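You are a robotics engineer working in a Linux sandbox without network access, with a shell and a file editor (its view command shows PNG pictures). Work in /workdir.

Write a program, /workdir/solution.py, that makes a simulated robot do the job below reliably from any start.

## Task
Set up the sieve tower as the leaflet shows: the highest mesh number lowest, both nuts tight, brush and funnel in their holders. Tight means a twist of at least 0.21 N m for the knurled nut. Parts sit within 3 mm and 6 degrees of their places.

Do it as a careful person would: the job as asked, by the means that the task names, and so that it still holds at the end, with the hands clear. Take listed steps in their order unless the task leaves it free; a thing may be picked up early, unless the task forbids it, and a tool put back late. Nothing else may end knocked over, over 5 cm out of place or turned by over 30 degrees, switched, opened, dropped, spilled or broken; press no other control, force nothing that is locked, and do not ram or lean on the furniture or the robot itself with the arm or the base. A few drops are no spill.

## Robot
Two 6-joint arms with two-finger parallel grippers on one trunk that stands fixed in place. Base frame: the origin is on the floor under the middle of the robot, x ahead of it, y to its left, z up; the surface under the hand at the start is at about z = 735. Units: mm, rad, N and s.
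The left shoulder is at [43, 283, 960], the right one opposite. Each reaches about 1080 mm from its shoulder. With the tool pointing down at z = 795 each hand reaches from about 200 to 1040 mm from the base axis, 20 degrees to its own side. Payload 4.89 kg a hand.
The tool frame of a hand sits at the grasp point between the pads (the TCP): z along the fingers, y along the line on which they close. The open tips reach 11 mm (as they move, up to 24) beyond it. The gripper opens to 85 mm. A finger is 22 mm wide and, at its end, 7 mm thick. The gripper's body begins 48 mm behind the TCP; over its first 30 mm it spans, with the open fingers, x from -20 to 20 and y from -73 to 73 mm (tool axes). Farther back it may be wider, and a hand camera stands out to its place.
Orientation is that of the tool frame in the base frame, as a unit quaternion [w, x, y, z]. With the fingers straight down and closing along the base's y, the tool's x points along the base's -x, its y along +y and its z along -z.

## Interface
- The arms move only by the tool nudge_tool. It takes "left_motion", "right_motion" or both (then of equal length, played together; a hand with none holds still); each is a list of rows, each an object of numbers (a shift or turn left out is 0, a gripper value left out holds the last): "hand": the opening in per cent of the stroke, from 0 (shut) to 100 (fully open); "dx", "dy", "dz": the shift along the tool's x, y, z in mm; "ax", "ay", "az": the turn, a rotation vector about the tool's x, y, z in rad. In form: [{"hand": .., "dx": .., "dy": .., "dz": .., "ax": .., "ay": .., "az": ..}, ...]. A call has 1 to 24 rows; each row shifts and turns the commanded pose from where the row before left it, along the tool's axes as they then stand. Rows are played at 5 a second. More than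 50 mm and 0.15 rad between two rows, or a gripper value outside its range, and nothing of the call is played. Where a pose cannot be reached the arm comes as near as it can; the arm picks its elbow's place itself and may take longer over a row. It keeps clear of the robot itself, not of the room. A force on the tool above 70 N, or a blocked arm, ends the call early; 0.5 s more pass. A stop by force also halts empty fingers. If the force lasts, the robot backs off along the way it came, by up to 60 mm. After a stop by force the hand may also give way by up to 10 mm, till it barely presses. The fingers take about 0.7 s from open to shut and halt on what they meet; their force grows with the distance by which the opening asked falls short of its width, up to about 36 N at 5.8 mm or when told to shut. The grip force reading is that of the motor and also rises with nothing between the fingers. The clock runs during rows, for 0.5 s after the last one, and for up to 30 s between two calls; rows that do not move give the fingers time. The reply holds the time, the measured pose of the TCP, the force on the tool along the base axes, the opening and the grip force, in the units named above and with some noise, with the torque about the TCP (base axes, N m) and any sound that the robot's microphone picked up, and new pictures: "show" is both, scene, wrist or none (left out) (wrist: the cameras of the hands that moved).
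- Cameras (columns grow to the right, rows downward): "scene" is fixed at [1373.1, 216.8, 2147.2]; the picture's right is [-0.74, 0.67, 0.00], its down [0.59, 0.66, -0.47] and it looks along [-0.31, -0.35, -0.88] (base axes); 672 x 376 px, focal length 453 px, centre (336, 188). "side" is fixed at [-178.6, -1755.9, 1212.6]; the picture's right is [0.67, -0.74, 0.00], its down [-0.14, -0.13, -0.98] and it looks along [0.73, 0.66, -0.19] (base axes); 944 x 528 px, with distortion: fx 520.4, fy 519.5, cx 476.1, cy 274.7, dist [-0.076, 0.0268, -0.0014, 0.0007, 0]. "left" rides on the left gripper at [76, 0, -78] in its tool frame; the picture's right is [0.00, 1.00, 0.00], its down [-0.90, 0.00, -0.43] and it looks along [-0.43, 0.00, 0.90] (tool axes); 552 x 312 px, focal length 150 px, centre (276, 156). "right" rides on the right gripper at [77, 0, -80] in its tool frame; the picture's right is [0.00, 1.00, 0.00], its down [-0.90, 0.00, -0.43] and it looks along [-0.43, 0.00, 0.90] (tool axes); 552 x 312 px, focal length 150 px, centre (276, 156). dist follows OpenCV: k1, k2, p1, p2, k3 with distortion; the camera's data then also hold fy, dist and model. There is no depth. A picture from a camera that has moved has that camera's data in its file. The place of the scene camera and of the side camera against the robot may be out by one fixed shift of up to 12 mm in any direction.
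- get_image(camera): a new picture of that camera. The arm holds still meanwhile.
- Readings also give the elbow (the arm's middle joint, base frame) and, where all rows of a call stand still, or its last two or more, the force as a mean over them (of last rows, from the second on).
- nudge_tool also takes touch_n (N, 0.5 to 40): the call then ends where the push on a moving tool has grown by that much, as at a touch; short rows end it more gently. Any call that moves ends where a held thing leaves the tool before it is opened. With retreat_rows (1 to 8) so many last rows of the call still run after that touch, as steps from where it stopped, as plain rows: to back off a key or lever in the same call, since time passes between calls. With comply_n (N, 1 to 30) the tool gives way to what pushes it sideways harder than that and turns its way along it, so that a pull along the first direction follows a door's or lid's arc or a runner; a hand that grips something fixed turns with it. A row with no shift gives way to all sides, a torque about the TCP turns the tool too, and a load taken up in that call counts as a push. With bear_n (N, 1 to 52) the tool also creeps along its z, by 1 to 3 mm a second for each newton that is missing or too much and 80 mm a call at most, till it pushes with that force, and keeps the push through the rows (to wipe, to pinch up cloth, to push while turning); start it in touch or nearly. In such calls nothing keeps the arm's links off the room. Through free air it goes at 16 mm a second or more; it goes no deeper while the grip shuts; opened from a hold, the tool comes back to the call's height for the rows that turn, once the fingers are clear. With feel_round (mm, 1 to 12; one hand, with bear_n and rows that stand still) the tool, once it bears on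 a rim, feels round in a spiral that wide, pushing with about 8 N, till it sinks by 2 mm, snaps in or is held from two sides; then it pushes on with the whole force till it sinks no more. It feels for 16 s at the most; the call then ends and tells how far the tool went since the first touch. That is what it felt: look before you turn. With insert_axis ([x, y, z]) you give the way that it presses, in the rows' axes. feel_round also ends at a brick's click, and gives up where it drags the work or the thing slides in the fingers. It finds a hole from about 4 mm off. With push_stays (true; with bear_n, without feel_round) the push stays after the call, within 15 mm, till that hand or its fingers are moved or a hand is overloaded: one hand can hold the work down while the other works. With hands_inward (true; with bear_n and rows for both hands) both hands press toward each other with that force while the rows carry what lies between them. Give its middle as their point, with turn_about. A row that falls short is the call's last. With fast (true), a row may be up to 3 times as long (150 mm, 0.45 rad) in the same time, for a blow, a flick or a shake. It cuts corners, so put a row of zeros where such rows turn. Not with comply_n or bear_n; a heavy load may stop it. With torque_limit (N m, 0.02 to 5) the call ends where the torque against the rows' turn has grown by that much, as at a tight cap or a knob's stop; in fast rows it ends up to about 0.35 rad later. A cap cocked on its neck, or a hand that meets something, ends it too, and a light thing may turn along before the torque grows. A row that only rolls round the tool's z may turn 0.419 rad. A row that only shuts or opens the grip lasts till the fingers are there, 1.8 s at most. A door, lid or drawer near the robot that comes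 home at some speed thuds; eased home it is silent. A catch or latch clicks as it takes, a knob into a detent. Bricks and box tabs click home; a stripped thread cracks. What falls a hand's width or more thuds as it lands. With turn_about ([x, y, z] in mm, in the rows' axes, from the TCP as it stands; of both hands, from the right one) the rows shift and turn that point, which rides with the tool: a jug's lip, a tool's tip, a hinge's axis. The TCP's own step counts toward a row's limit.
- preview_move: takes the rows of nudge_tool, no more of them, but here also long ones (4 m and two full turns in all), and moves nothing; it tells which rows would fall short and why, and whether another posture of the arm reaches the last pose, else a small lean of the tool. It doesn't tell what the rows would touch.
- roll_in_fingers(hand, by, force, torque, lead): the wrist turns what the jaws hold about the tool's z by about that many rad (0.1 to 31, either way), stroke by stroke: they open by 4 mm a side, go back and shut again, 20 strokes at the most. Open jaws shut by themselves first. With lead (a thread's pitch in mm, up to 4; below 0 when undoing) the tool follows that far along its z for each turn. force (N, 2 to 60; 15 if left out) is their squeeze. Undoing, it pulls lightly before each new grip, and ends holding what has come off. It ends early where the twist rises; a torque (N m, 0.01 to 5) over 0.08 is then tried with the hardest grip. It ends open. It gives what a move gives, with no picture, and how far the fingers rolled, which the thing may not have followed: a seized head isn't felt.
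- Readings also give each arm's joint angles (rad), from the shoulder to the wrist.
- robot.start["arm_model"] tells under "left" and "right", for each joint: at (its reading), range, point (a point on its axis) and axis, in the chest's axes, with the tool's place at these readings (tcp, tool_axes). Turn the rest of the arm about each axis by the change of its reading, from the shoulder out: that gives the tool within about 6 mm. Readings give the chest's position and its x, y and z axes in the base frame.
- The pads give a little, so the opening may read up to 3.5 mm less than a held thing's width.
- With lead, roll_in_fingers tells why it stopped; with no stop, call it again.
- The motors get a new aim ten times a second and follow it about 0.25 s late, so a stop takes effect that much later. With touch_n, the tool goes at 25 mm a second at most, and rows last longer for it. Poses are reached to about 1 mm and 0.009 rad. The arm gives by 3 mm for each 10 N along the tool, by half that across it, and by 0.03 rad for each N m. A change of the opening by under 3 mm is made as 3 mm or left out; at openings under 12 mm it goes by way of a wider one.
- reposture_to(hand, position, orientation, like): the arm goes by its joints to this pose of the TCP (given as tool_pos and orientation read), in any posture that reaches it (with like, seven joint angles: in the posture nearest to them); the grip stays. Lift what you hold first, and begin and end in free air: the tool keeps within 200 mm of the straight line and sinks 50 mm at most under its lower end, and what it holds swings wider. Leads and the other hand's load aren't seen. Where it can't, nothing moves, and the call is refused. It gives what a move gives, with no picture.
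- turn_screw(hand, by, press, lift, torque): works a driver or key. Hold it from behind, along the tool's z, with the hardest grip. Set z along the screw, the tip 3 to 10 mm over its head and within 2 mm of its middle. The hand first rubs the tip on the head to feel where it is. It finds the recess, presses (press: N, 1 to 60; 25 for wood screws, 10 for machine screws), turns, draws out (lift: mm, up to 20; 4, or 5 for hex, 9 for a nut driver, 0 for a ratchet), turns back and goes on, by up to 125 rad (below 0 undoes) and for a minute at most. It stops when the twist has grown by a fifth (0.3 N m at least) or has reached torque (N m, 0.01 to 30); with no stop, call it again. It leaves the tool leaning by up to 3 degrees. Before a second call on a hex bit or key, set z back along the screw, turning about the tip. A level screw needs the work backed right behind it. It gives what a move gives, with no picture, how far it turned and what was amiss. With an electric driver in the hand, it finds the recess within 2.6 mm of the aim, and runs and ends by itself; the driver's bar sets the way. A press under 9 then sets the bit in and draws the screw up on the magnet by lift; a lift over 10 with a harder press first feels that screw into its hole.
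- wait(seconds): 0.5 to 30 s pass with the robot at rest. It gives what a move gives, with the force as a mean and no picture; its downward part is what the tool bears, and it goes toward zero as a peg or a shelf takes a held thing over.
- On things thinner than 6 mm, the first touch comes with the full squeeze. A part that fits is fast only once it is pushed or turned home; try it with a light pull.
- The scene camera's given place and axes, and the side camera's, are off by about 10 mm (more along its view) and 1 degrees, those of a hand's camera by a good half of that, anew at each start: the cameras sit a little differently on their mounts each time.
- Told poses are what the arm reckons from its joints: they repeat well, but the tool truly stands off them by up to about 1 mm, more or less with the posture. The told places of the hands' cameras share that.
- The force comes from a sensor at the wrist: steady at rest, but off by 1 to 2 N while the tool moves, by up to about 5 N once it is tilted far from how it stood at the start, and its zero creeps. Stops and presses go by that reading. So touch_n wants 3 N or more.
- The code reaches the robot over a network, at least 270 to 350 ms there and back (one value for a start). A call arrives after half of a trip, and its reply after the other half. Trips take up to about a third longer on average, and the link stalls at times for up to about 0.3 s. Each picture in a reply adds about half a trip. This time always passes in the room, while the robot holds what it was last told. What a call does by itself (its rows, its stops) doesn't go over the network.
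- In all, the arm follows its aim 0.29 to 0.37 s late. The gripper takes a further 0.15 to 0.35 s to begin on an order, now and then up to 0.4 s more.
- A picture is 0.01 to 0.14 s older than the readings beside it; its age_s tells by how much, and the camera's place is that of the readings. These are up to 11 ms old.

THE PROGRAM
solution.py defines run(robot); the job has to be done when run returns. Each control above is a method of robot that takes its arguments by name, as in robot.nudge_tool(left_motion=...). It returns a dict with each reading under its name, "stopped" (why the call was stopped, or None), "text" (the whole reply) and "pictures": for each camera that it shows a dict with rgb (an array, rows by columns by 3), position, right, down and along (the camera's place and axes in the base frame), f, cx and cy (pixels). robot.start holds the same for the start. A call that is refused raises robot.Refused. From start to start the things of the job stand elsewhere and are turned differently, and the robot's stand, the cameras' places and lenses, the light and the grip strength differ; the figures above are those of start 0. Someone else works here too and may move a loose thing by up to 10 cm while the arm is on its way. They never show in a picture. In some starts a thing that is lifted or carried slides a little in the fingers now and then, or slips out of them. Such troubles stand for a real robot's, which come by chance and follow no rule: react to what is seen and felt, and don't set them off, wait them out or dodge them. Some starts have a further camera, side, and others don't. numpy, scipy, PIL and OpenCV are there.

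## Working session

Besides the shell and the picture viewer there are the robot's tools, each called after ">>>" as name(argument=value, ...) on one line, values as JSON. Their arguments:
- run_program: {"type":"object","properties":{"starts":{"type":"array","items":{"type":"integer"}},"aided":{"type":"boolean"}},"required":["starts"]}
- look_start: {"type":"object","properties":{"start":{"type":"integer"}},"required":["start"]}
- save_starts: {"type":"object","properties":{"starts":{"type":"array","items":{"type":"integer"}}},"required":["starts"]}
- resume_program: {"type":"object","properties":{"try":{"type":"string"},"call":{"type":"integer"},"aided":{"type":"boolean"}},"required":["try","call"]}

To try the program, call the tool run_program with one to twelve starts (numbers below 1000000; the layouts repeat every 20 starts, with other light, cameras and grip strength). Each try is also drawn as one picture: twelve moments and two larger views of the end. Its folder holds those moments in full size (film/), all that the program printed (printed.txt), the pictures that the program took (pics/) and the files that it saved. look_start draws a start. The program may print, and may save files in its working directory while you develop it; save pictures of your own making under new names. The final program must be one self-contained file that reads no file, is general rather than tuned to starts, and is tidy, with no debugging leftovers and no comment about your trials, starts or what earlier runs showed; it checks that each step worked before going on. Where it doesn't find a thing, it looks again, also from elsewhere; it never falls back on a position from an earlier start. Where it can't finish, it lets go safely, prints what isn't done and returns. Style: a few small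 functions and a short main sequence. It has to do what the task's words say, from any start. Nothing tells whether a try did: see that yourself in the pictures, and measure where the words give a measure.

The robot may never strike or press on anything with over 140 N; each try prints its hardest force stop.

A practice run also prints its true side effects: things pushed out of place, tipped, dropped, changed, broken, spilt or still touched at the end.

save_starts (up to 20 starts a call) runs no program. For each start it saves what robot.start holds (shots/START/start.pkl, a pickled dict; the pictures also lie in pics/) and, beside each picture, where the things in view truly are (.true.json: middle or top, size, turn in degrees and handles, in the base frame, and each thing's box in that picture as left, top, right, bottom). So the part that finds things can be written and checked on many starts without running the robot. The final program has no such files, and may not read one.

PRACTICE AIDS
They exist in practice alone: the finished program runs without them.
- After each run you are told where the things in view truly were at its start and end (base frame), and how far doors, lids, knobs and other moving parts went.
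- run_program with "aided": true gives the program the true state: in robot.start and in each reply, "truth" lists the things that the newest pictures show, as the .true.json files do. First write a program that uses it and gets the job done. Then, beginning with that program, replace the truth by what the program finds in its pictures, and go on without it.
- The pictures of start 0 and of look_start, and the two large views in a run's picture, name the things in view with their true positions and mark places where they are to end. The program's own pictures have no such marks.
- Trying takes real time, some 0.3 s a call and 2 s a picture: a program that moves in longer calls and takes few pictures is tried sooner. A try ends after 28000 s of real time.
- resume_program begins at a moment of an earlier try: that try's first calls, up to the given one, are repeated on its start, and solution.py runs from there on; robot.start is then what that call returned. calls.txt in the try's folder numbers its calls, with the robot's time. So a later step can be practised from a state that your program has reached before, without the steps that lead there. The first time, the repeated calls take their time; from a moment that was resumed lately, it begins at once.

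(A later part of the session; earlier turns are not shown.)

```bash
cd /workdir && cat src/d_job*
```

```text
# ---------------------------------------------------------------- getting about

class Cell:
    """The two arms, the stand and the parts."""

    def __init__(self, robot):
        self.arms = [Arm(robot, 'left', 1), Arm(robot, 'right', -1)]
        self.robot, self.stand, self.parts, self.working = robot, np.eye(4), parts_in_order(), None

    def besides(self, part):
        return [other for other in self.parts if other.pose is not None and not (part and part.name == other.name)]

    def obstacles(self, but=None):
        """Points on everything that a hand has to keep clear of."""
        return np.vstack([SOCKET_POINTS, apply(self.stand, STAND_POINTS)]
                         + [apply(part.pose, hull(part.kind)) for part in self.besides(but)])

    def use(self, arm):
        """Takes the other arm out of this one's way."""
        other = self.working
        if other not in (None, arm):
            place = apply(inv(other.board), other.shoulder)[0] + 340, other.side * 340, 1020
            travel(self, other, aimed(place))
        self.working = arm


def travel(cell, arm, target):
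    """Brings the hand to the target, over whatever is in the way. A load stays as low as it safely can."""
    cell.use(arm)
    load, lowest = [], 880
    if arm.part:
        body = hull(arm.part.kind)
        load = [apply(arm.held, corners(np.ravel([body.min(0), body.max(0)], 'F')))]
        lowest = 790 + arm.pose[2, 3] - apply(arm.pose @ arm.held, body)[:, 2].min()
    space, path = Space(arm, cell.obstacles(arm.part), arm.opening, load), between(arm.pose, target, 14)
    needed = maximum_filter1d([space.clear_height(pose, lowest) for pose in path], 7)
    needed = np.minimum(np.maximum.accumulate(needed), np.maximum.accumulate(needed[::-1])[::-1])
    heights = np.maximum(needed, min(arm.pose[2, 3], target[2, 3]))
    for height, leg in itertools.groupby(zip(heights[1:], path[1:]), key=lambda stop: stop[0]):
        end = list(leg)[-1][1]
        change_height(arm, height)
        arm.move(raised(end, height - end[2, 3]), 25 if load else 45)
    if norm(arm.pose[:2, 3] - target[:2, 3]) > 15:
        arm.ease(raised(target, max(0, arm.pose[2, 3] - target[2, 3] - 30)))
    change_height(arm, target[2, 3])


def change_height(arm, height):
    rise = height - arm.pose[2, 3]
    if rise < -2:
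        arm.ease(raised(arm.pose, rise))
    elif rise > 2:
        arm.move(raised(arm.pose, rise), 25)


def look_from(cell, arm, tool):
    travel(cell, arm, arm.within_reach(tool))
    return arm.look()


# ---------------------------------------------------------------- finding things

def seek_board(arm):
    """Looks down from high up, from more and more places. Yields where the board seems to be."""
    views = []
    for x, y in ((480, 200), (650, 200), (560, 50), (720, 60), (380, 100)):
        arm.board = np.eye(4)
        arm.move(aimed((x, arm.side * y, 1130), 0, .3))
        views.append(arm.look())
        match, board = rough_stand(views)
        if len(views) > 2 and match > .65:
            yield board


def calibrate(cell, arm, board):
    """Measures the board's place and the camera's seat from pictures of the stand. Tells whether they fit."""
    arm.board, arm.mount, s, views = board, np.zeros(6), arm.side, []
    high = [(-60, 60, 1120, 0, .2), (0, 0, 990, 0, 0), (0, 20, 990, 1.5, 0), (-30, 60, 990, -.75, .3),
            (0, 20, 990, -1.5, 0), (-130, 100, 990, -.6, -.3)]
    low = [(-130, 100, 880, -.6, -.3), (-130, 0, 880, 0, -.4), (-115, -30, 850, .5, -.45)]
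    for stops in (high, low):
        views += [look_from(cell, arm, aimed((x, s * y, z), s * yaw, pitch)) for x, y, z, yaw, pitch in stops]
        if fit_camera(arm, views) < .5:
            change_height(arm, 1050)
            return False
    arm.balance = white_balance(views)
    return True


def nearest(views, place):
    return sorted(views, key=lambda view: norm(view.pose[:2, 3] - place[:2]))[:4]


def search(cell, part, views):
    """The likeliest pose of the part where no other one is known to be, with its score."""
    taken = [(centre_of(p)[:2], min(p.kind.width, 30) * .8) for p in cell.besides(part)]
    taken += [(place, 20) for place in [(0, 0), *part.misses[-3:]]]
    usual, unusual = resting_turns(part.kind)
    best = -math.inf, None
    for turns, handicap in ((usual, 0), (unusual[::2], .1)):
        for tile in itertools.product((-192, -64, 64), range(-384, 385, 128)) if best[0] < .65 else ():
            near = nearest(views, np.array(tile))
            pose, = candidates(part, near, turns, [tile], 64, 4, taken, keep=1)
            if all(norm(apply(pose, middle(part.kind))[:2] - place) > radius * .8 for place, radius in taken):
                doubts = oddness(part.kind, pose) + inside(PLATE, pose[:3, 3])
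                score = likeness(part, near, pose)[0] - handicap - .1 * doubts
                best = max(best, (score, pose), key=lambda found: found[0])
    return best


def share_out(cell, views):
    """Finds all loose parts in the views. Where two claim the same thing, the better match gets it."""
    loose = [part for part in cell.parts if not part.placed]
    for part in loose:
        part.pose = None
    claims = {part: search(cell, part, views) for part in loose}
    while claims:
        part = max(claims, key=lambda part: claims[part][0] * (2 if part.kind is SIEVE else 1))    # by its colour
        part.pose = claims.pop(part)[1]
        for rival, (_, pose) in claims.items():
            if norm(apply(pose, middle(rival.kind))[:2] - centre_of(part)[:2]) < min(part.kind.width, 30) * .8:
                claims[rival] = search(cell, rival, views)


def survey(cell):
    """Looks over the whole board and finds the loose parts."""
    views = []
    for arm in sorted(cell.arms, key=lambda arm: arm is not cell.working):
        views += [look_from(cell, arm, aimed((x, arm.side * y, 1000), 0, .2))
                  for x, y in ((-160, 130), (0, 130), (0, 300), (-160, 300))]
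    share_out(cell, views)


def close_views(cell, part):
    """Two near pictures of the part, from different sides."""
    centre, options = centre_of(part), []
    for arm in cell.arms:
        space, others = Space(arm, cell.obstacles(), arm.opening), Space(arm, cell.obstacles(part), arm.opening)
        for yaw, pitch, away in itertools.product(np.arange(-2, 2.1, .4), (0, -.3, .3, -.6), (75, 130, 220)):
            tool = aimed(centre, yaw, pitch) @ frame(-away * UP)
            strain = (space.strain(tool) + others.cover(tool, centre) + away / 20
                      + 3 * (arm is not cell.working) - arm.side * centre[1] / 30)
            options.append((strain, arm, tool, unit(apply(tool, CAMERA) - centre)))
    strain, arm, first, ray = min(options, key=lambda o: o[0])
    if strain == math.inf:
        return []
    second = min((o for o in options if o[1] is arm), key=lambda o: o[0] - 12 * min(norm(o[3] - ray), .7))[2]
    return [look_from(cell, arm, tool) for tool in (first, second)]


def follow_stand(cell, views):
    """Measures the stand again, since it may have been pushed over the board."""
    stand = fit_stand(views, cell.stand)
    if stand_likeness(views, stand) > max(stand_likeness(views, cell.stand) + .02, .5):
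        for part in cell.parts:
            part.goal = stand @ inv(cell.stand) @ part.goal
            part.pose = part.goal if part.placed else part.pose
        cell.stand = stand


def recognise(cell, part, views):
    """The part's pose in the views, near where it was last seen; None if it is not there."""
    centre = centre_of(part)[:2]
    if norm(centre - part.goal[:2, 3]) < 25:
        follow_stand(cell, views)
        pose = examine_goal(part, views)
        if likeness(part, views, pose)[0] > part.kind.sure:
            return pose
    pose = examine(part, views, centre)
    faint = part.kind is FUNNEL and not inside(PLATE, centre, 10)       # it mirrors the board that it lies on
    return pose if likeness(part, views, pose)[0] > part.kind.sure - .12 * faint else None


def locate(cell, part):
    """Measures the part's pose from near by. Where it is not as last seen, looks for it anew."""
    for attempt in range(9):
        if part.pose is None and attempt % 4 == 2:
            part.pose = part.goal
        elif part.pose is None:
            survey(cell)
        views = close_views(cell, part)
        pose = recognise(cell, part, views) if views else None
        if pose is not None:
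            keep_face = part.kind is NUT and pose[:3, 2] @ part.pose[:3, 2] < -.5     # its faces look alike
            part.pose, part.misses = pose @ flipped(NUT) if keep_face else pose, []
            return True
        cell.working.failures.append(cell.working.pose)
        part.misses.append(centre_of(part)[:2])
        part.pose = None
    return False


# ---------------------------------------------------------------- choosing a grasp

def grasp_for(kind, pitch, tilt, along):
    """The tool's pose in the frame of a part that stands, lies or is upside down, as its tilt says."""
    height = np.mean(kind.band) if 1 < tilt < 2.1 else kind.band[0] + 11 * abs(math.sin(pitch)) + 9 * math.cos(pitch)
    grasp = aimed((height + along) * UP, 0, pitch) @ frame((9 - tip_reach(kind.width)) * UP)
    return grasp if tilt < 2.1 else frame(sum(kind.band) * UP) @ pitched(math.pi) @ grasp


def off_ground(tool, kind):
    """The pose, raised as far as keeps the fingers off the ground."""
    tips = np.vstack([gripper_blocks(opening)[:2, :4] for opening in (kind.width, kind.gape)])
    away = np.sign(tips) * [0, .5, 0] - UP        # the fingers grow thicker towards the hand
    pads = apply(tool, np.array([tips + away * back for back in range(0, 30, 4)]))
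    return raised(tool, max(0, (ground(pads, 2) + 2 - pads[..., 2]).max()))


def easiest_hold(space, kind, pose, grasp, spare=0):
    """Of the turns that leave a part at this pose the same, the easiest to grasp: its strain and pose."""
    flips = [np.eye(4)] + [flipped(kind)] * kind.two_way
    level = math.atan2(pose[2, 1], pose[2, 0]) if norm(pose[2, :2]) > .05 and kind is not CLAMP else 0
    options, centre = [], apply(pose, middle(kind))
    for flip, angle in itertools.product(flips, np.arange(0, 6.2, math.pi / (1 if kind is CLAMP else 12))):
        turned = pose @ yawed(level + angle) @ flip
        tool = off_ground(turned @ grasp, kind)
        rise = (tool - turned @ grasp)[2, 3]
        strain = space.strain(tool) + space.cover(tool, centre) if rise < kind.leeway + spare else math.inf
        options.append((strain + 2 * rise, turned))
    return min(options, key=lambda o: o[0])


def plan(cell, part, start, end, pitches):
    """The arm, the part's turn and the grasp that bring it most easily from start to end; None if none can."""
    ways = []
    for arm in cell.arms:
        space = Space(arm, cell.obstacles(part), part.kind.gape)
        for pitch, along in itertools.product(pitches, (0, -5, 5) if 1 < tilt_of(start) < 2.1 else (0,)):
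            grasp = grasp_for(part.kind, pitch, tilt_of(start), along)
            strain, turned = easiest_hold(space, part.kind, start, grasp)
            if strain < math.inf:
                strain += easiest_hold(space, part.kind, end, grasp)[0] + abs(along) - arm.side * start[1, 3] / 30
                ways.append((strain, arm, turned, grasp))
    best = min(ways, key=lambda way: way[0], default=[math.inf])
    return best[1:] if best[0] < math.inf else None


def free_places(cell, part, turns):
    """Poses in which the part could be set on the board, those before the stand first."""
    points, body = cell.obstacles(), hull(part.kind)
    spots = itertools.product(range(-140, 60, 45), range(-315, 316, 45), [0])
    for spot, turn in itertools.product(sorted(spots, key=lambda spot: math.dist(spot, (-140, 0, 0))), turns):
        pose = frame(spot) @ turn @ frame(-middle(part.kind))
        filled = apply(pose, body)
        if (inside(BOARD, filled, -15).all() and not inside(PLATE, filled, 20).any()
                and cdist(filled[:, :2], points[:, :2]).min() > 30):
            yield raised(pose, BOARD[5] - filled[:, 2].min())


def next_move(cell, part):
    """Where to bring the part and how: to its goal if one sure grasp does that, else to a free place first."""
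    kind, goal, tilt = part.kind, part.goal, tilt_of(part.pose)
    slender = kind in (FUNNEL, BRUSH)
    way = (slender or tilt < .12) and plan(cell, part, part.pose, goal, kind.pitches)
    if way:
        return goal, way
    if not plan(cell, part, part.pose, part.pose, ANY_PITCH):
        return None
    if tilt > 2.1:                    # upside down: first on its side
        turns, last_stop = around(math.pi / 2, 8), False
    elif tilt > 1 and not slender:    # on its side: set down at a slant, it falls on its foot
        turns, last_stop = around(.7, 8), False
    else:
        turns, last_stop = [yawed(math.pi / 2)] + around(kind.lying, 6) * slender, True
    for rest in itertools.islice(free_places(cell, part, turns), 50):
        way = plan(cell, part, part.pose, rest, ANY_PITCH)
        if way and (not last_stop or plan(cell, part, rest, goal, kind.pitches)):
            return rest, way
    return None


# ---------------------------------------------------------------- handling

def holds(arm, kind):
    return -5 < arm.opening - kind.width < 3


def descend(cell, arm, tool):
    """Brings the hand down to the pose. Gives how far short it has to stay where the fingers meet something."""
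    travel(cell, arm, raised(tool, 30))
    try:
        arm.ease(tool, 5)
        return 0
    except Trouble:
        short = (arm.pose - tool)[2, 3] + 1
        if short > 5:
            raise
        return short


def pick(cell, part, arm, pose, grasp):
    """Goes down to the part, makes sure that it is still there, and grips it."""
    kind, tool = part.kind, off_ground(pose @ grasp, part.kind)
    arm.open(kind.gape)
    short = descend(cell, arm, tool)
    views = [arm.look()]
    seen = refined(part, views, pose, LEVEL)
    there = likeness(part, views, seen)[0] > .25 and norm(seen[:3, 3] - pose[:3, 3]) < 6
    found_again = any(norm((tool - old)[:2, 3]) < 25 for each in cell.arms for old in each.failures)
    if not there and not found_again:             # else it is only hidden from here
        raise Trouble(f'the {part.name} is not seen between the fingers')
    seen = seen if there and tilt_of(pose) < 1 and kind is not BRUSH else pose
    arm.settle(raised(off_ground(seen @ grasp, kind), short))
    arm.play([{'hand': kind.squeeze}])
    if not holds(arm, kind):
        arm.open(kind.gape)
        raise Trouble(f'the {part.name} did not come between the fingers')
    arm.part, arm.held = part, inv(grasp)
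    arm.held[:3, 3] = (inv(arm.pose) @ seen)[:3, 3] * [1, 0, 1]       # the pads centre and square it


def measure_hold(arm):
    """Sees how the part now sits in the fingers; it may have slid."""
    part, views = arm.part, [arm.look()]
    poses = [refined(part, views, arm.pose @ frame(UP * slide) @ arm.held, IN_HAND, (3, 2, 2, 1.5, 1.5))
             for slide in (0, -3, 3, -6, 6)]
    best = max(poses, key=lambda pose: merit(part, views, pose) * (1.4 if pose is poses[0] else 1))
    held = inv(arm.pose) @ best
    return held if norm(held[:3, 3] - arm.held[:3, 3]) > 2.5 else arm.held


def seat(arm, kind, tool):
    """Lowers the part into its seat. Where it stands on a rim instead, seeks the way in."""
    def press():
        """How far above its seat the part comes to stand."""
        arm.move(raised(arm.pose, tool[2, 3] - 5 - arm.pose[2, 3]), 2, touch_n=5)
        return arm.pose[2, 3] - tool[2, 3]

    def enter(offset):
        change_height(arm, tool[2, 3] + kind.depth + 9)
        arm.settle(frame(offset + UP * (kind.depth + 9)) @ tool)
        return press()

    if enter(0) < kind.play or press() < kind.play:
        return
    if kind not in (CLAMP, FUNNEL, BRUSH):
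        tried = [(arm.pose[2, 3] - tool[2, 3], 0)]
        for offset in (1.4 * turn[:3, 0] for turn in around(0, 6)):
            tried.append((enter(offset), offset))
            if tried[-1][0] < kind.play:
                return
        enter(min(tried, key=lambda trial: trial[0])[1])
    if kind in (SIEVE, LID):          # feeling round would drag the loose tower along
        return
    for _ in range(2):
        arm.play([{}, {}], bear_n=10, feel_round=3, insert_axis=(-tool[2, :3]).tolist())
        if press() < kind.play:
            return
    raise Trouble('it did not go into its seat')


def put(cell, arm, ends):
    """Carries the held part to the first of the poses that the hand can give it, sets it down and lets go."""
    part, kind = arm.part, arm.part.kind
    space = Space(arm, cell.obstacles(part), kind.gape)
    options = (easiest_hold(space, kind, end, inv(arm.held), 3) for end in ends)
    end = next((end for strain, end in options if strain < math.inf), None)
    if end is None:
        raise Trouble(f'the {part.name} cannot be set down as it is held')
    at_goal = norm(apply(end - part.goal, middle(kind))) < 1
    planned = off_ground(end @ inv(arm.held), kind)
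    travel(cell, arm, raised(planned, kind.depth * at_goal + 16))
    if not holds(arm, kind):
        raise Trouble(f'the {part.name} has slipped')
    if at_goal:
        tool = end @ inv(measure_hold(arm))
        seat(arm, kind, raised(tool, max(0, (planned - tool)[2, 3])))     # the finger tips go no deeper than planned
    else:
        arm.move(raised(arm.pose, -24), 2, touch_n=4)
    part.pose = end
    arm.open(kind.gape)


def clear_shifts(cell, part):
    """The level shifts that would bring the part, past nothing else, to where it can be grasped."""
    others, body = cell.obstacles(part), apply(part.pose, hull(part.kind))
    margin = min(cdist(body, others).min() - 1, 6)
    for distance, turn in itertools.product((18, 15, 8, 35, 55), around(0, 4) + around(0, 8)[1::2]):
        shift = distance * turn[:3, 0]
        swept, moved = np.vstack([body + shift * share for share in (.25, .5, .75, 1)]), frame(shift) @ part.pose
        if (room_gap(swept).min() > min(room_gap(body).min(), 0) - 3 and cdist(swept, others).min() > margin
                and (body + shift)[:, 0].mean() > TABLE_EDGE + 6 and plan(cell, part, moved, moved, ANY_PITCH)):
            yield frame(shift)


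def drag_clear(cell, part):
    """Presses on a part that the fingers cannot get round, and draws it to where they can."""
    body = apply(part.pose, hull(part.kind))
    top = *body[body[:, 2] > body[:, 2].max() - 3, :2].mean(0), body[:, 2].max()
    tools = [aimed(top, yaw, pitch) @ frame((11 * np.sign(pitch), 0, -tip_reach(0)))      # the tips' lowest edge on it
             for yaw, pitch in itertools.product(np.arange(-2, 2.1, .4), (0, -.35, .35, -.7, .7, -1.1, 1.1))]
    spaces = [Space(arm, cell.obstacles(part), 0) for arm in cell.arms]
    for shift in clear_shifts(cell, part):
        strain, arm, tool = min(((space.strain(tool) + space.strain(shift @ tool), space.arm, tool)
                                 for space in spaces for tool in tools), key=lambda option: option[0])
        if strain < math.inf:
            arm.open(0)
            travel(cell, arm, raised(tool, 8))
            arm.move(raised(arm.pose, -14), 2, touch_n=4)
            arm.move(raised(arm.pose, -2.5), 1.5)
            arm.move(shift @ raised(arm.pose, -2), 1.5)
            change_height(arm, arm.pose[2, 3] + 25)
            arm.open(60)                          # shut fingers would hide it
            part.pose = shift @ part.pose
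            return
    raise Trouble(f'no way was found to grasp the {part.name}')


def pull_clear(cell, part):
    """Takes a lying funnel or brush wherever it can and lays it on a free place. Tells whether there was a way."""
    for grip in OTHER_GRIPS.get(part.kind, ()) if 1 < tilt_of(part.pose) < 2.1 else ():
        taken = replace(part, kind=grip)
        if not plan(cell, taken, part.pose, part.pose, grip.pitches):
            continue
        for rest in itertools.islice(free_places(cell, part, around(grip.lying, 6)), 50):
            way = plan(cell, taken, part.pose, rest, grip.pitches)
            if way and plan(cell, part, rest, part.goal, part.kind.pitches):
                pick(cell, taken, *way)
                put(cell, way[0], [rest])
                part.pose = rest
                return True
    return False


def reach_round(cell, nut):
    """Brings a hand's open fingers round the nut on its rod. Gives the arm and its grasp."""
    pose = raised(nut.goal, (nut.pose - nut.goal)[2, 3])
    way = plan(cell, nut, pose, pose, NUT.pitches)
    if not way:
        raise Trouble(f'the {nut.name} is out of reach')
    arm, pose, grasp = way
    arm.open(NUT.width + 14)
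    travel(cell, arm, pose @ grasp)
    arm.settle(pose @ grasp)
    return arm, grasp


def tighten(cell, nut):
    """Runs the nut down its rod and tightens it. One that is down and still turns freely is upside down."""
    (arm, _), down = reach_round(cell, nut), is_at_goal(nut)
    for _ in range(2 if down else 4):
        arm.reply = arm.robot.roll_in_fingers(hand=arm.name, by=25, force=15, torque=TWIST, lead=PITCH)
        if 'rose to the torque' in arm.reply['text']:
            arm.open(NUT.width + 14)
            return
    if down:
        nut.pose = nut.pose @ flipped(NUT)
    raise Trouble(f'the {nut.name} did not come tight')


def take_off(cell, nut):
    """Unscrews the nut and sets it on the board."""
    arm, grasp = reach_round(cell, nut)
    for _ in range(4):
        if not holds(arm, NUT):
            arm.reply = arm.robot.roll_in_fingers(hand=arm.name, by=-25, force=40, torque=1, lead=-PITCH)
    if not holds(arm, NUT) and locate(cell, nut) and not is_at_goal(nut):     # it rests loose on the rod's end
        arm, grasp = reach_round(cell, nut)
        arm.play([{'hand': NUT.squeeze}])
    if not holds(arm, NUT):
        raise Trouble(f'the {nut.name} did not come off')
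    arm.part, arm.held = nut, inv(grasp)
    let_go(cell)


def is_at_goal(part, above=0, aside=4):
    """Whether the part was seen upright in its seat, or at most so much above it and aside."""
    top, aim = (apply(pose, hull(part.kind))[:, 2].max() for pose in (part.pose, part.goal))
    return (norm(centre_of(part)[:2] - part.goal[:2, 3]) < aside and -3.5 < top - aim < 3.5 + above
            and tilt_of(part.pose) < .1)


def let_go(cell):
    """Sets down whatever the working hand still holds: on a free place, or failing that where it is."""
    arm, troubles = cell.working, (Trouble, cell.robot.Refused)
    if arm is None or arm.part is None:
        return
    part, empty = arm.part, max(arm.part.kind.squeeze * .85 + .8, 4)
    arm.reply = cell.robot.wait(seconds=1)        # empty fingers need a moment to shut
    turns = [yawed(math.pi / 2), *around(.7, 4), *around(part.kind.lying, 4)]
    if arm.opening > empty:
        with contextlib.suppress(*troubles):
            return put(cell, arm, free_places(cell, part, turns))
    if arm.opening > empty:
        with contextlib.suppress(*troubles):
            arm.move(raised(arm.pose, TABLE_TOP - arm.pose[2, 3]), 5, touch_n=4)
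    below = (arm.pose @ arm.held)[:2, 3]
    part.pose = part.goal if norm(below - part.goal[:2, 3]) < 25 else frame((*below, BOARD[5]))
    arm.open(max(arm.opening, part.kind.width) + 16)


# ---------------------------------------------------------------- the job

def install(cell, part):
    """Works on the part till it is seen at its goal, and, if it is a nut, tight."""
    tight = part.kind is not NUT
    for arm in cell.arms:
        arm.failures = []
    for attempt in range(16):
        aside = 2.1 + attempt / 10 if part.kind in (SIEVE, LID) else 4      # the play of the tower's joints adds up
        try:
            if not locate(cell, part):
                break
            if tight and is_at_goal(part, 0, aside):
                part.pose, part.placed = part.goal, True
                return
            if part.kind is NUT and is_at_goal(part, 10):
                tighten(cell, part)
                tight = True
            elif move := next_move(cell, part):
                end, (arm, pose, grasp) = move
                pick(cell, part, arm, pose, grasp)
                put(cell, arm, [end])
            elif not pull_clear(cell, part):
                drag_clear(cell, part)
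        except (Trouble, cell.robot.Refused) as trouble:
            print(f'{part.name}: {trouble}')
            cell.working.failures.append(cell.working.pose)
            let_go(cell)
    raise Trouble(f'the {part.name} ' + ('was not found' if part.pose is None else 'could not be put in its place'))


def is_under_nut(cell, buffer):
    """Whether the buffer's black side is seen from the front, to both sides of the rod."""
    view = look_from(cell, cell.working, aimed(centre_of(buffer), 0, -.6) @ frame(-75 * UP))
    side = np.array(list(itertools.product([-8], (-8, -6, 6, 8), (-3, 0, 2))))
    return np.median(view.under(view.lab, centre_of(buffer) + side, STILL)[..., 0]) < 30


def check_buffer(cell, nut):
    """Makes sure that the buffer is still under the tightened nut. If it is not, puts both on again."""
    buffer = cell.parts[cell.parts.index(nut) - 2]
    if not is_under_nut(cell, buffer):
        buffer.placed = nut.placed = False
        take_off(cell, nut)
        install(cell, buffer)
        install(cell, nut)


def prepare(cell):
    """Finds the stand, lets each arm measure it, and finds the parts."""
    cell.arms[1].move(aimed((400, -330, 1050)))
    known = []
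    for arm in cell.arms:
        cell.use(arm)
        if not any(calibrate(cell, arm, board) for board in itertools.chain(known, seek_board(arm))):
            raise Trouble('the stand was not found')
        known = [arm.board]
    survey(cell)


def run(robot):
    cell = Cell(robot)
    try:
        prepare(cell)
        for part in cell.parts:
            install(cell, part)
            if part.kind is NUT:
                check_buffer(cell, part)
    except (Trouble, robot.Refused) as trouble:
        print(f'Stopped: {trouble}')
    with contextlib.suppress(Trouble, robot.Refused):
        let_go(cell)
        cell.use(None)
    undone = [part.name for part in cell.parts if not part.placed]
    print('Not done: ' + ', '.join(undone) if undone else 'The sieve tower is set up.')
```

```bash
cd /workdir && cat dev/L.py dev/build.sh dev/fail.py dev/res.py; ls dev runs; cat dev/exp6*
```

```text
# offline helpers for logs of the dev build
import sys,pickle,time,types; sys.path.insert(0,'dev')
import numpy as np, cv2
np.set_printoptions(precision=2,suppress=True,linewidth=190)
exec(open('src/a_model.py').read()+open('src/b_vision.py').read()+open('src/c_arm.py').read()+open('src/d_job.py').read())
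from geo import grid
TN={'catch pan':'catch pan','sieve 325':'purple sieve','sieve 200':'blue sieve','sieve 150':'teal sieve','sieve 100':'green sieve','sieve 80':'yellow sieve','sieve 60':'orange sieve','sieve 40':'red sieve','lid':'sieve lid','clamp bar':'clamp bar','right buffer':'rubber buffer','left buffer':'rubber buffer','right nut':'knurled nut','left nut':'knurled nut','funnel':'powder funnel','brush':'sieve brush'}
PARTS={p.name:p for p in parts_in_order()}
def load(run): return pickle.load(open(f'runs/{run}/log.pkl','rb'))['log']
def view(l):
    a=types.SimpleNamespace(board=l['stand'],mount=l['mount'],balance=l['balance'],opening=l['w'],pose=inv(l['stand'])@l['T'],held=l['held'],name=l['side'])
    v=View(a,dict(l['pic'],rgb=cv2.imdecode(l['pic']['rgb'],1))); v.l=l; return v
def things(l,name=None):
    T=l['truth']; T=T['things'] if isinstance(T,dict) else T or []
    return [t for t in T if name is None or t['name']==TN.get(name,name)]
def true_centre(l,name,near):
    L=[apply(inv(l['stand']),np.array(t['centre'],float)) for t in things(l,name)]
    return min(L,key=lambda c:norm(c-near)) if L else None
def crop(v,place,box=60,s=5,items=()):
    im=cv2.resize((v.rgb*255).astype(np.uint8),None,fx=s,fy=s,interpolation=cv2.INTER_CUBIC)
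    for (kind,pose),col in zip(items,((0,255,0),(255,0,0),(0,0,255))):
        eye=(inv(pose)@v.pose)[:3,3]; e=stand_edges(eye,True) if kind is None else outline(kind,eye)
        for u in (v.pixels(apply(inv(v.pose)@pose,e[:,:3]))+.5)*s:
            if np.abs(u).max()<1e4: cv2.circle(im,(int(u[0]),int(u[1])),1,col,-1)
    m=v.pixels(apply(inv(v.pose),np.array(place,float))); a=np.clip(((m-box/2)*s).astype(int),0,[552*s-box*s,312*s-box*s])
    return np.ascontiguousarray(im[a[1]:a[1]+box*s,a[0]:a[0]+box*s])
def cell_at(run,part_name):
    """The cell as it stood when work on the part began."""
    S=pickle.load(open(f'runs/{run}/log.pkl','rb'))['states']; names=list(PARTS); st=S[sorted(S)[names.index(part_name)]]
    r=types.SimpleNamespace(start=pickle.load(open(f"shots/{int(run.split('start')[1])%20}/start.pkl",'rb'))); cell=Cell(r)
    for a,v in zip(cell.arms,st['arms']): a.board,a.mount,a.balance=v
    for p,v in zip(cell.parts,st['parts']): p.pose,p.placed=v
    cell.working=cell.arms[st['working']]
    return cell,cell.parts[names.index(part_name)]
#!/bin/bash
# dev/build.sh [final | runs/X call]
cd /workdir
cat src/a_model.py src/b_vision.py src/c_arm.py src/d_job.py > solution.py
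[ "$1" = final ] && exit
cat dev/debug.py >> solution.py
[ -n "$EXP" ] && cat dev/$EXP.py >> solution.py
python3 - "$@" <<'P' >> solution.py
import sys,pickle,numpy as np
def L(o): return o.tolist() if isinstance(o,np.ndarray) else {k:L(v) for k,v in o.items()} if isinstance(o,dict) else [L(v) for v in o] if isinstance(o,(list,tuple)) else o
print('RESUME=',repr(pickle.dumps(L(pickle.load(open(sys.argv[1]+'/log.pkl','rb'))['states'][int(sys.argv[2])]))) if len(sys.argv)>2 else None)
P
import sys,re
d,k,n=sys.argv[1],int(sys.argv[2]),int(sys.argv[3])
L=open(f'runs/025_start{d}/dbg.txt').read().split('\n'); idx=[i for i,l in enumerate(L) if 'FORCED DROP' in l]
ends=idx[1:]+[len(L)]
bad=[(a,b) for a,b in zip(idx,ends) if not any('RESULT' in l and 'True' in l for l in L[a:b])]
a,b=bad[k]; print('#####',d)
for l in [l for l in L[a:b] if not re.search('survey|==|SOUND|left the tool',l)][:n]: print(re.sub(' +',' ',l).replace('<run_path>.Trouble: ','').replace('truetilt','tt')[:150])
import sys,re,glob
for d in sorted(glob.glob(f'runs/{sys.argv[1]}_*')):
    out=[];cur=None
    for l in open(d+'/dbg.txt'):
        m=re.search(r'FORCED DROP u (\S+) \[([^\]]*)\]',l)
        if m: cur=dict(u=m[1],loc=None,n=0)
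        if cur:
            m=re.search(r'located .*?\] \w+ \[([^\]]*)\] tilt (\d+)',l)
            if m:
                cur['n']+=1
                if not cur['loc']: cur['loc']='(%d,%d,t%s)'%(*[round(float(x)) for x in m[1].split()[:2]],m[2])
            m=re.search(r'RESULT (.*) (True|False)',l)
            if m: out.append(f"{m[1].split()[-1][:3]}{'+' if m[2]=='True' else ' FAIL'} u{cur['u']}{cur['loc']}n{cur['n']}"); cur=None
    if cur: out.append(f"CUT u{cur['u']}{cur['loc']}n{cur['n']}")
    print(d[-3:],'; '.join(out))
dev:
L.py
R.py
build.sh
colors.py
crop.py
crops.py
debug.py
e11.py
e12.py
e13.py
e14.py
ed.py
ef.py
exp1.py
exp2.py
exp3.py
exp4.py
exp5.py
exp6.py
fail.py
fitgeo.py
fitparts.py
funnels.pkl
geo.py
ims.py
keys.py
leaf.py
lib0.py
lib1.py
mkf.py
mont.py
off.py
p1.py
p2.py
p3.py
p4.py
pr.sh
res.py
showlog.py
smoke.py
sum.py
t1.py
t10.py
t2.py
t20.py
t21.py
t22.py
t23.py
t24.py
t25.py
t26.py
t27.py
t28.py
t29.py
t3.py
t30.py
t31.py
t4.py
t5.py
t6.py
t7.py
t8.py
t9.py
u1.py
u2.py
u3.py
u4.py
u5.py
u6.py
u7.py
u8.py
u9.py
which.py

runs:
002_start16
003_start0
004_start0
005_start0
006_start0
006_start11
006_start13
006_start14
006_start16
006_start7
007_start0
008_start0
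009_start4
010_start4
011_start4
012_start4
013_start4
014_start4
015_start2
015_start4
016_start0
016_start11
016_start13
016_start14
016_start16
016_start7
017_start13
017_start16
017_start3
017_start4
017_start7
017_start9
018_start21
018_start23
018_start27
018_start29
018_start30
018_start31
018_start33
018_start34
018_start35
018_start36
018_start37
018_start38
020_start40
020_start42
020_start44
020_start45
020_start46
020_start47
020_start48
020_start52
020_start53
020_start57
020_start58
020_start59
021_start60
021_start62
021_start64
021_start65
021_start66
021_start67
021_start72
021_start73
021_start76
022_start81
022_start83
022_start87
022_start89
022_start90
022_start91
022_start93
022_start94
022_start95
022_start96
022_start97
022_start98
023_start87
023_start91
023_start93
024_start100
024_start101
024_start102
024_start103
024_start104
024_start105
024_start106
024_start107
024_start108
024_start109
024_start110
024_start111
025_start120
025_start121
025_start123
025_start124
025_start125
025_start127
025_start129
025_start130
025_start131
025_start133
025_start134
025_start138
smoke_start37

G.cap=6000; G.drop=None; G.n=0
_prepare=prepare; _put=put
class Done(Exception): pass
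def tighten(cell,nut): raise Done
def drop(cell,arm,home):
    part=arm.part; rng=np.random.default_rng(G.calls); u=rng.uniform(-.4,1.4); kind=part.kind
    space=Space(arm,cell.obstacles(part),kind.gape); end=easiest_hold(space,kind,part.goal,inv(arm.held),3)[1]
    tool=end@inv(arm.held); tool=frame((*(np.clip(1-u,0,1)*(home-part.goal[:2,3])),0))@tool
    body=hull(kind); load=[apply(arm.held,corners(np.ravel([body.min(0),body.max(0)],'F')))]
    low=Space(arm,cell.obstacles(part),arm.opening+14,load).clear_height(tool,830)
    z=max(low,rng.uniform(850,1000)) if u<0 or u>1 else max(low,990) if kind in (FUNNEL,BRUSH) else low
    travel(cell,arm,raised(tool,z-tool[2,3])); arm.play([{'hand':min(100,(arm.opening+10)/.85)},{'hand':0}])
    P('  FORCED DROP u %.1f'%u,arm.pose[:3,3]); raise Trouble('the held thing left the tool')
def put(cell,arm,ends):
    if G.drop is not None and isinstance(ends,list) and np.allclose(ends[0],arm.part.goal):
        home,G.drop=G.drop,None; drop(cell,arm,home)
    return _put(cell,arm,ends)
def prepare(cell):
    _prepare(cell); N={p.name:p for p in cell.parts}; home={p.name:centre_of(p)[:2] for p in cell.parts}; s=which(); P('  LAYOUT',s)
    def do(p):
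        try: install(cell,p)
        except Done: p.placed=True
        except Trouble as t: P('  GAVE UP',t); p.pose=None; return False
        return True
    def cycle(n,count):
        p=N[n]
        for i in range(count):
            if p.pose is None or time.time()-G.t0>5400: return
            if not p.placed: G.drop=home[n]
            else:
                G.part=n; P('== take',n); way=locate(cell,p) and plan(cell,p,p.pose,p.goal,p.kind.pitches)
                if not way: P('  NO TAKE'); return
                p.placed=False
                try: pick(cell,p,*way); drop(cell,way[0],home[n])
                except Trouble: let_go(cell)
            ok=do(p); G.drop=None; P('  RESULT',n,ok)
    for p in cell.parts[:10]: do(p)
    if s in (1,4,9,13):
        for n in ('right buffer','left buffer','right nut','left nut'): cycle(n,3)
        cycle('funnel',9)
    else:
        for p in cell.parts[10:12]: do(p)
        if s%2:
            for k in range(9): cycle('funnel',2); cycle('brush',1)
        else:
            for k in range(9): cycle('brush',1); cycle('funnel',1)
    raise Trouble('experiment over')

KEYS={0: (591, 222), 1: (552, 169), 2: (307, 121), 3: (437, 276), 4: (399, 215), 5: (454, 208), 6: (478, 259), 7: (296, 266), 8: (443, 225), 9: (450, 175), 10: (436, 184), 11: (652, 118), 12: (588, 170), 13: (377, 237), 14: (466, 199), 15: (348, 37), 16: (367, 189), 17: (394, -22), 18: (447, 18), 19: (455, 3)}
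def which():
    T=[t for l in G.log[:29] for t in (l['truth']['things'] if isinstance(l['truth'],dict) else l['truth']) if t['name']=='catch pan']
    return min(KEYS,key=lambda k:norm(np.subtract(KEYS[k],T[0]['centre'][:2])))
```

```bash
cd /workdir && python3 dev/res.py 025; python3 dev/fail.py 129 0 40; python3 dev/fail.py 127 0 30
```

```text
120 bru+ u0.5(-26,-124,t0)n2; fun+ u0.9(-45,-73,t1)n2; bru+ u0.4(26,-130,t88)n3; fun+ u0.8(-36,-80,t1)n2; bru+ u-0.1(4,-306,t0)n3; fun FAIL u0.1(120,-48,t69)n14
121 buf+ u0.7(-41,-195,t0)n2; buf+ u0.8(-23,-141,t0)n2; buf+ u0.5(-63,-254,t0)n2; buf+ u0.3(31,-172,t0)n2; buf+ u1.1(2,72,t0)n4; buf+ u1.1(0,70,t0)n1; nut+ u1.1(-1,-122,t0)n3; nut+ u0.9(-8,-378,t0)n2; nut+ u0.5(-72,-199,t0)n2; nut+ u1.3(1,69,t0)n1; nut+ u-0.3(-8,-239,t0)n2; nut+ u0.6(-47,-108,t90)n4; fun FAIL u0.9Nonen0
123 fun+ u1.3(-56,-65,t0)n1; fun+ u0.4(9,-115,t0)n2; bru FAIL u0.7(-5,104,t89)n15; fun FAIL u1.0Nonen0
124 buf+ u0.0(-144,-340,t0)n2; buf+ u0.1(-138,-324,t0)n2; buf+ u0.8(-30,-127,t0)n3; buf FAIL u0.5(28,-74,t0)n15; nut+ u0.9(32,-350,t0)n2; nut+ u-0.0(-158,-281,t0)n2; CUT u-0.2(-168,-203,t0)n3
125 fun+ u0.3(-24,-132,t0)n2; fun+ u1.1(-56,-66,t1)n1; bru+ u0.5(-46,-176,t88)n2; fun+ u-0.4(-12,-153,t0)n2; fun+ u0.5(-36,-108,t0)n2; bru+ u-0.3(48,-235,t90)n2; fun+ u1.3(-56,-66,t2)n1; fun+ u0.8(-82,-104,t72)n3; bru+ u-0.3(-9,-230,t0)n2; fun+ u-0.2(-11,-156,t0)n2; fun+ u1.1(-56,-66,t1)n1; bru+ u-0.3(-11,-228,t0)n2; fun+ u0.3(7,-155,t72)n2; fun+ u1.0(-55,-66,t2)n1; bru+ u-0.3(-5,-230,t0)n2; fun+ u1.2(-56,-66,t2)n1; fun+ u-0.1(6,-187,t72)n2; bru+ u-0.2(-82,-115,t88)n3
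127 fun FAIL u0.7(-37,-437,t78)n2; bru+ u-0.2(5,-306,t0)n2; bru FAIL u-0.3(52,-252,t93)n16
129 buf+ u0.6(-47,-172,t0)n3; CUT u1.4(-12,-372,t0)n12
130 bru+ u1.1(-56,66,t0)n1; fun+ u-0.3(77,-150,t0)n2; bru+ u-0.2(-6,-238,t0)n2; fun+ u-0.3(78,-150,t0)n2; fun FAIL u1.3Nonen0; bru+ u-0.4(-10,-239,t0)n2; bru+ u0.5(12,-269,t88)n3; bru+ u0.6(-37,-68,t0)n2
131 fun+ u0.4(12,-151,t71)n2; fun+ u-0.1(77,-149,t0)n2; bru+ u-0.3(5,-305,t0)n2; fun+ u-0.3(77,-150,t0)n2; fun+ u1.4(-55,-65,t1)n1; bru+ u-0.1(-2,-279,t0)n2; fun FAIL u-0.1Nonen0; bru+ u1.1(-55,66,t1)n1; bru+ u0.9(-47,17,t0)n2; bru+ u-0.0(-47,-312,t88)n3
133 buf+ u1.3(0,-67,t0)n4; buf+ u-0.2(-49,-312,t92)n3; buf+ u0.7(-12,-144,t0)n2; buf+ u-0.2(-212,-244,t0)n3; buf+ u0.9(-115,43,t0)n2; buf+ u0.3(-155,-158,t0)n2; nut+ u0.9(-68,-257,t0)n2; nut+ u0.8(-41,-124,t0)n3; nut+ u0.9(-71,-395,t0)n2; nut+ u1.3(-2,68,t0)n1; nut+ u1.3(-2,68,t0)n1; nut+ u0.6(-36,-132,t0)n3; fun+ u1.1(-60,-68,t2)n1
134 bru+ u0.9(-46,15,t0)n2; fun+ u-0.3(119,-451,t79)n3; bru+ u0.2(-10,-218,t0)n3; fun+ u1.1(-56,-66,t1)n1; bru+ u0.2(-24,-176,t88)n3; fun+ u-0.4(38,-157,t0)n2; bru+ u0.1(-10,-228,t0)n3; fun FAIL u0.5Nonen0; CUT u1.0(-263,205,t90)n5
138 bru+ u0.2(20,-163,t90)n3; fun+ u1.3(-57,-66,t1)n1; bru+ u0.5(-23,-137,t0)n2; fun FAIL u0.6Nonen0; bru+ u1.1(-56,66,t1)n1; bru+ u0.2(50,-286,t89)n2; bru FAIL u0.8Nonen0
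##### 129
 FORCED DROP u 1.4 [ -1.5 -70. 1010.6]
 MISS goal [110, 111] [ 4.2 -74.7 928.9] tilt 0 like 0.38 err [ 7.3 -1.1 -22. ] tt 57
 MISS [110, 111] [ 5. -70.7 772.3] tilt 88 like 0.07 err [ 8.1 2.9 -178.5] tt 57
 search right buffer [ -11.6 -370.6 753. ] tilt 0 0.67
 located [120, 121] right [ -11.7 -372. 753. ] tilt 0 like 0.82 ex 0.64 err [ 0. -1.4 0.1] tt 0 
 plan right to [ 0. -70. 923.] angles [-0. -0. 30.3]
 picked 122 w 18.0 shift [ 0.1 -0.3 0. ] err [ 0.1 -1.8 0.1] tt 0
 hold 123 w 18.0 change [0. 0. 0. 0. 0. 0.] err [ 0.6 -1.2 0.1] tt 0 angles [ 0.3 -0.2 90. ]
 TROUBLE 896 something is in the way [ -0.3 -69.4 988.1] w 18.0
 located [124, 125] right [-138.8 -1.4 753. ] tilt 0 like 0.79 ex 0.59 err [ 1.5 -0.6 0.1] tt 0 
 plan right to [ 0. -70. 923.] angles [ 0. -0. 0.2]
 picked 126 w 18.0 shift [-1. -0.3 0. ] err [ 0.5 -0.9 0.1] tt 0
 hold 127 w 18.0 change [0. 0. 0. 0. 0. 0.] err [ 0.9 0.1 -1.4] tt 1 angles [ 0.2 0.1 -89.9]
 STOP 998 stopped in row 2 (right hand): it sank and bears again, or is held from two sides; the commanded pose is now the measured one
 STOP 1000 stopped in row 2 (right hand): it sank and bears again, or is held from two sides; the commanded pose is now the measured one
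 TROUBLE 1001 it did not go into its seat [ -1. -67.8 959. ] w 20.4
 located [128, 129] right [-140. -91.3 753. ] tilt 0 like 0.81 ex 0.61 err [ 1.1 -1.5 0.1] tt 0 
 plan right to [ 0. -70. 923.] angles [-0. -0. 0.3]
 picked 130 w 18.0 shift [-1. 0.4 0. ] err [ 0.2 -1.1 0.1] tt 0
 hold 131 w 18.0 change [0. 0. 0. 0. 0. 0.] err [ 0.1 -0.6 -0.3] tt 0 angles [ 0.3 -0. -0.4]
 STOP 1102 stopped in row 2 (right hand): it sank and bears again, or is held from two sides; the commanded pose is now the measured one
 STOP 1104 stopped in row 2 (right hand): it sank and bears again, or is held from two sides; the commanded pose is now the measured one
 TROUBLE 1105 it did not go into its seat [ -2.2 -70.2 959. ] w 20.4
 located [132, 133] right [-137.4 -0.9 753. ] tilt 0 like 0.80 ex 0.60 err [ 0.9 -1.1 0.1] tt 0 
 plan left to [ 0. -70. 923.] angles [ 0. -0. 0.2]
 picked 134 w 18.0 shift [-0.1 0.4 0. ] err [0.7 1.2 0.2] tt 0
 hold 135 w 18.0 change [0. 0. 0. 0. 0. 0.] err [0.3 1.3 0.5] tt 1 angles [-0.1 -0.1 90. ]
 STOP 1209 stopped in row 2 (left hand): it sank and bears again, or is held from two sides; the commanded pose is now the measured one
 STOP 1211 stopped in row 2 (left hand): it sank and bears again, or is held from two sides; the commanded pose is now the measured one
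 TROUBLE 1212 it did not go into its seat [ -1.3 -69.9 961.1] w 20.4
 located [136, 137] right [-140.6 -88.7 753. ] tilt 0 like 0.81 ex 0.64 err [ 0.5 -0.9 0.1] tt 0 
 plan right to [ 0. -70. 923.] angles [-0. 0. 0.2]
 picked 138 w 18.0 shift [ 0.2 -0.5 -0. ] err [ 0.7 -1.4 0.1] tt 0
 hold 139 w 18.0 change [0. 0. 0. 0. 0. 0.] err [ 0.7 -0.8 0.2] tt 0 angles [-0.2 0.3 30. ]
 STOP 1310 stopped in row 2 (right hand): it sank and bears again, or is held from two sides; the commanded pose is now the measured one
 STOP 1312 stopped in row 2 (right hand): it sank and bears again, or is held from two sides; the commanded pose is now the measured one
 TROUBLE 1313 it did not go into its seat [ -1. -69.5 958.8] w 20.4
 located [140, 141] right [-138.6 -0.8 753. ] tilt 0 like 0.79 ex 0.59 err [ 0.6 -1. 0.1] tt 0 
 plan left to [ 0. -70. 923.] angles [-0. -0. 0.2]
 picked 142 w 18.0 shift [-0.2 0.3 -0. ] err [0.4 1.1 0.2] tt 0
##### 127
 FORCED DROP u 0.7 [-100.6 -57.5 990.3]
 MISS [113, 114] [-84.7 -43.4 775.5] tilt 69 like 0.23 err [-5.6 -8. 7.6] tt 57
 search funnel [100.9 207.8 780. ] tilt 0 0.20
 MISS [123, 124] [112.1 190.7 759.9] tilt 69 like 0.06 err [191.2 228. -7.4] tt 57
 MISS goal [125, 126] [-40.6 -50.4 798.2] tilt 2 like 0.15 err [ 38.5 -15. 30.3] tt 57
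 MISS [125, 126] [-72.3 -76. 776.9] tilt 72 like 0.27 err [ 6.7 -40.6 8.9] tt 57
 search funnel [ 39.1 35.8 796. ] tilt 0 0.16
 MISS [135, 136] [ 23.9 40.1 779.1] tilt 73 like 0.15 err [103. 77.4 11.7] tt 57
 search funnel [ 47. 17. 780.] tilt 0 0.28
 MISS [145, 146] [ 53.6 27.8 778.9] tilt 76 like 0.21 err [132.8 63.1 10.9] tt 57
 search funnel [ 98.5 208.6 780. ] tilt 0 0.18
 MISS [155, 156] [ 82.9 195.1 764.2] tilt 64 like 0.12 err [161.9 232.5 -3.2] tt 57
 MISS goal [157, 158] [-68.4 -67.7 799.1] tilt 2 like 0.11 err [ 10.7 -32.3 31.2] tt 57
 MISS [157, 158] [-46.8 -56.8 778.4] tilt 75 like 0.16 err [ 32.2 -21.3 10.5] tt 57
 search funnel [ 39.4 36. 796. ] tilt 0 0.17
 MISS [167, 168] [ 35.8 27.9 777.8] tilt 78 like 0.18 err [114.9 65.2 10.4] tt 57
 search funnel [ -44.1 -436.1 768. ] tilt 0 0.15
 MISS [177, 178] [ -36.9 -437.3 752. ] tilt 78 like 0.27 err [ 41.9 -401.9 -16. ] tt 57
 located [177, 178] right [ -36.9 -437.3 752. ] tilt 78 like 0.27 ex 0.33 err [ 41.9 -401.9 -16. ] tt 57 
 plan right to [-56. -66. 763.] angles [-26.3 -0. 90. ]
 TROUBLE 1175 the funnel is not seen between the fingers [ -37.1 -410.3 768.4] w 60.8
 MISS [180, 181] [ -53.1 -447.6 750. ] tilt 74 like 0.27 err [ 25.7 -412.2 -18. ] tt 57
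 located [180, 181] right [ -53.1 -447.6 750. ] tilt 74 like 0.27 ex 0.31 err [ 25.7 -412.2 -18. ] tt 57 
 plan right to [-56. -66. 763.] angles [ 22. 0.2 -89.6]
 TROUBLE 1190 something is in the way [ -52.7 -472.7 777.7] w 60.8
 MISS [182, 183] [ -66.6 -448.9 750.4] tilt 77 like 0.24 err [ 12.2 -413.5 -17.5] tt 57
 search funnel [ 98. 207.5 780. ] tilt 0 0.19
 MISS [192, 193] [ 82. 222.4 760.1] tilt 73 like 0.12 err [161.1 259.7 -7.2] tt 57
 MISS goal [194, 195] [-71.6 -63.2 801.2] tilt 3 like 0.14 err [ 7.4 -27.7 33.2] tt 57
 MISS [194, 195] [-42. -62.1 776.9] tilt 75 like 0.25 err [ 37. -26.7 8.9] tt 57
```

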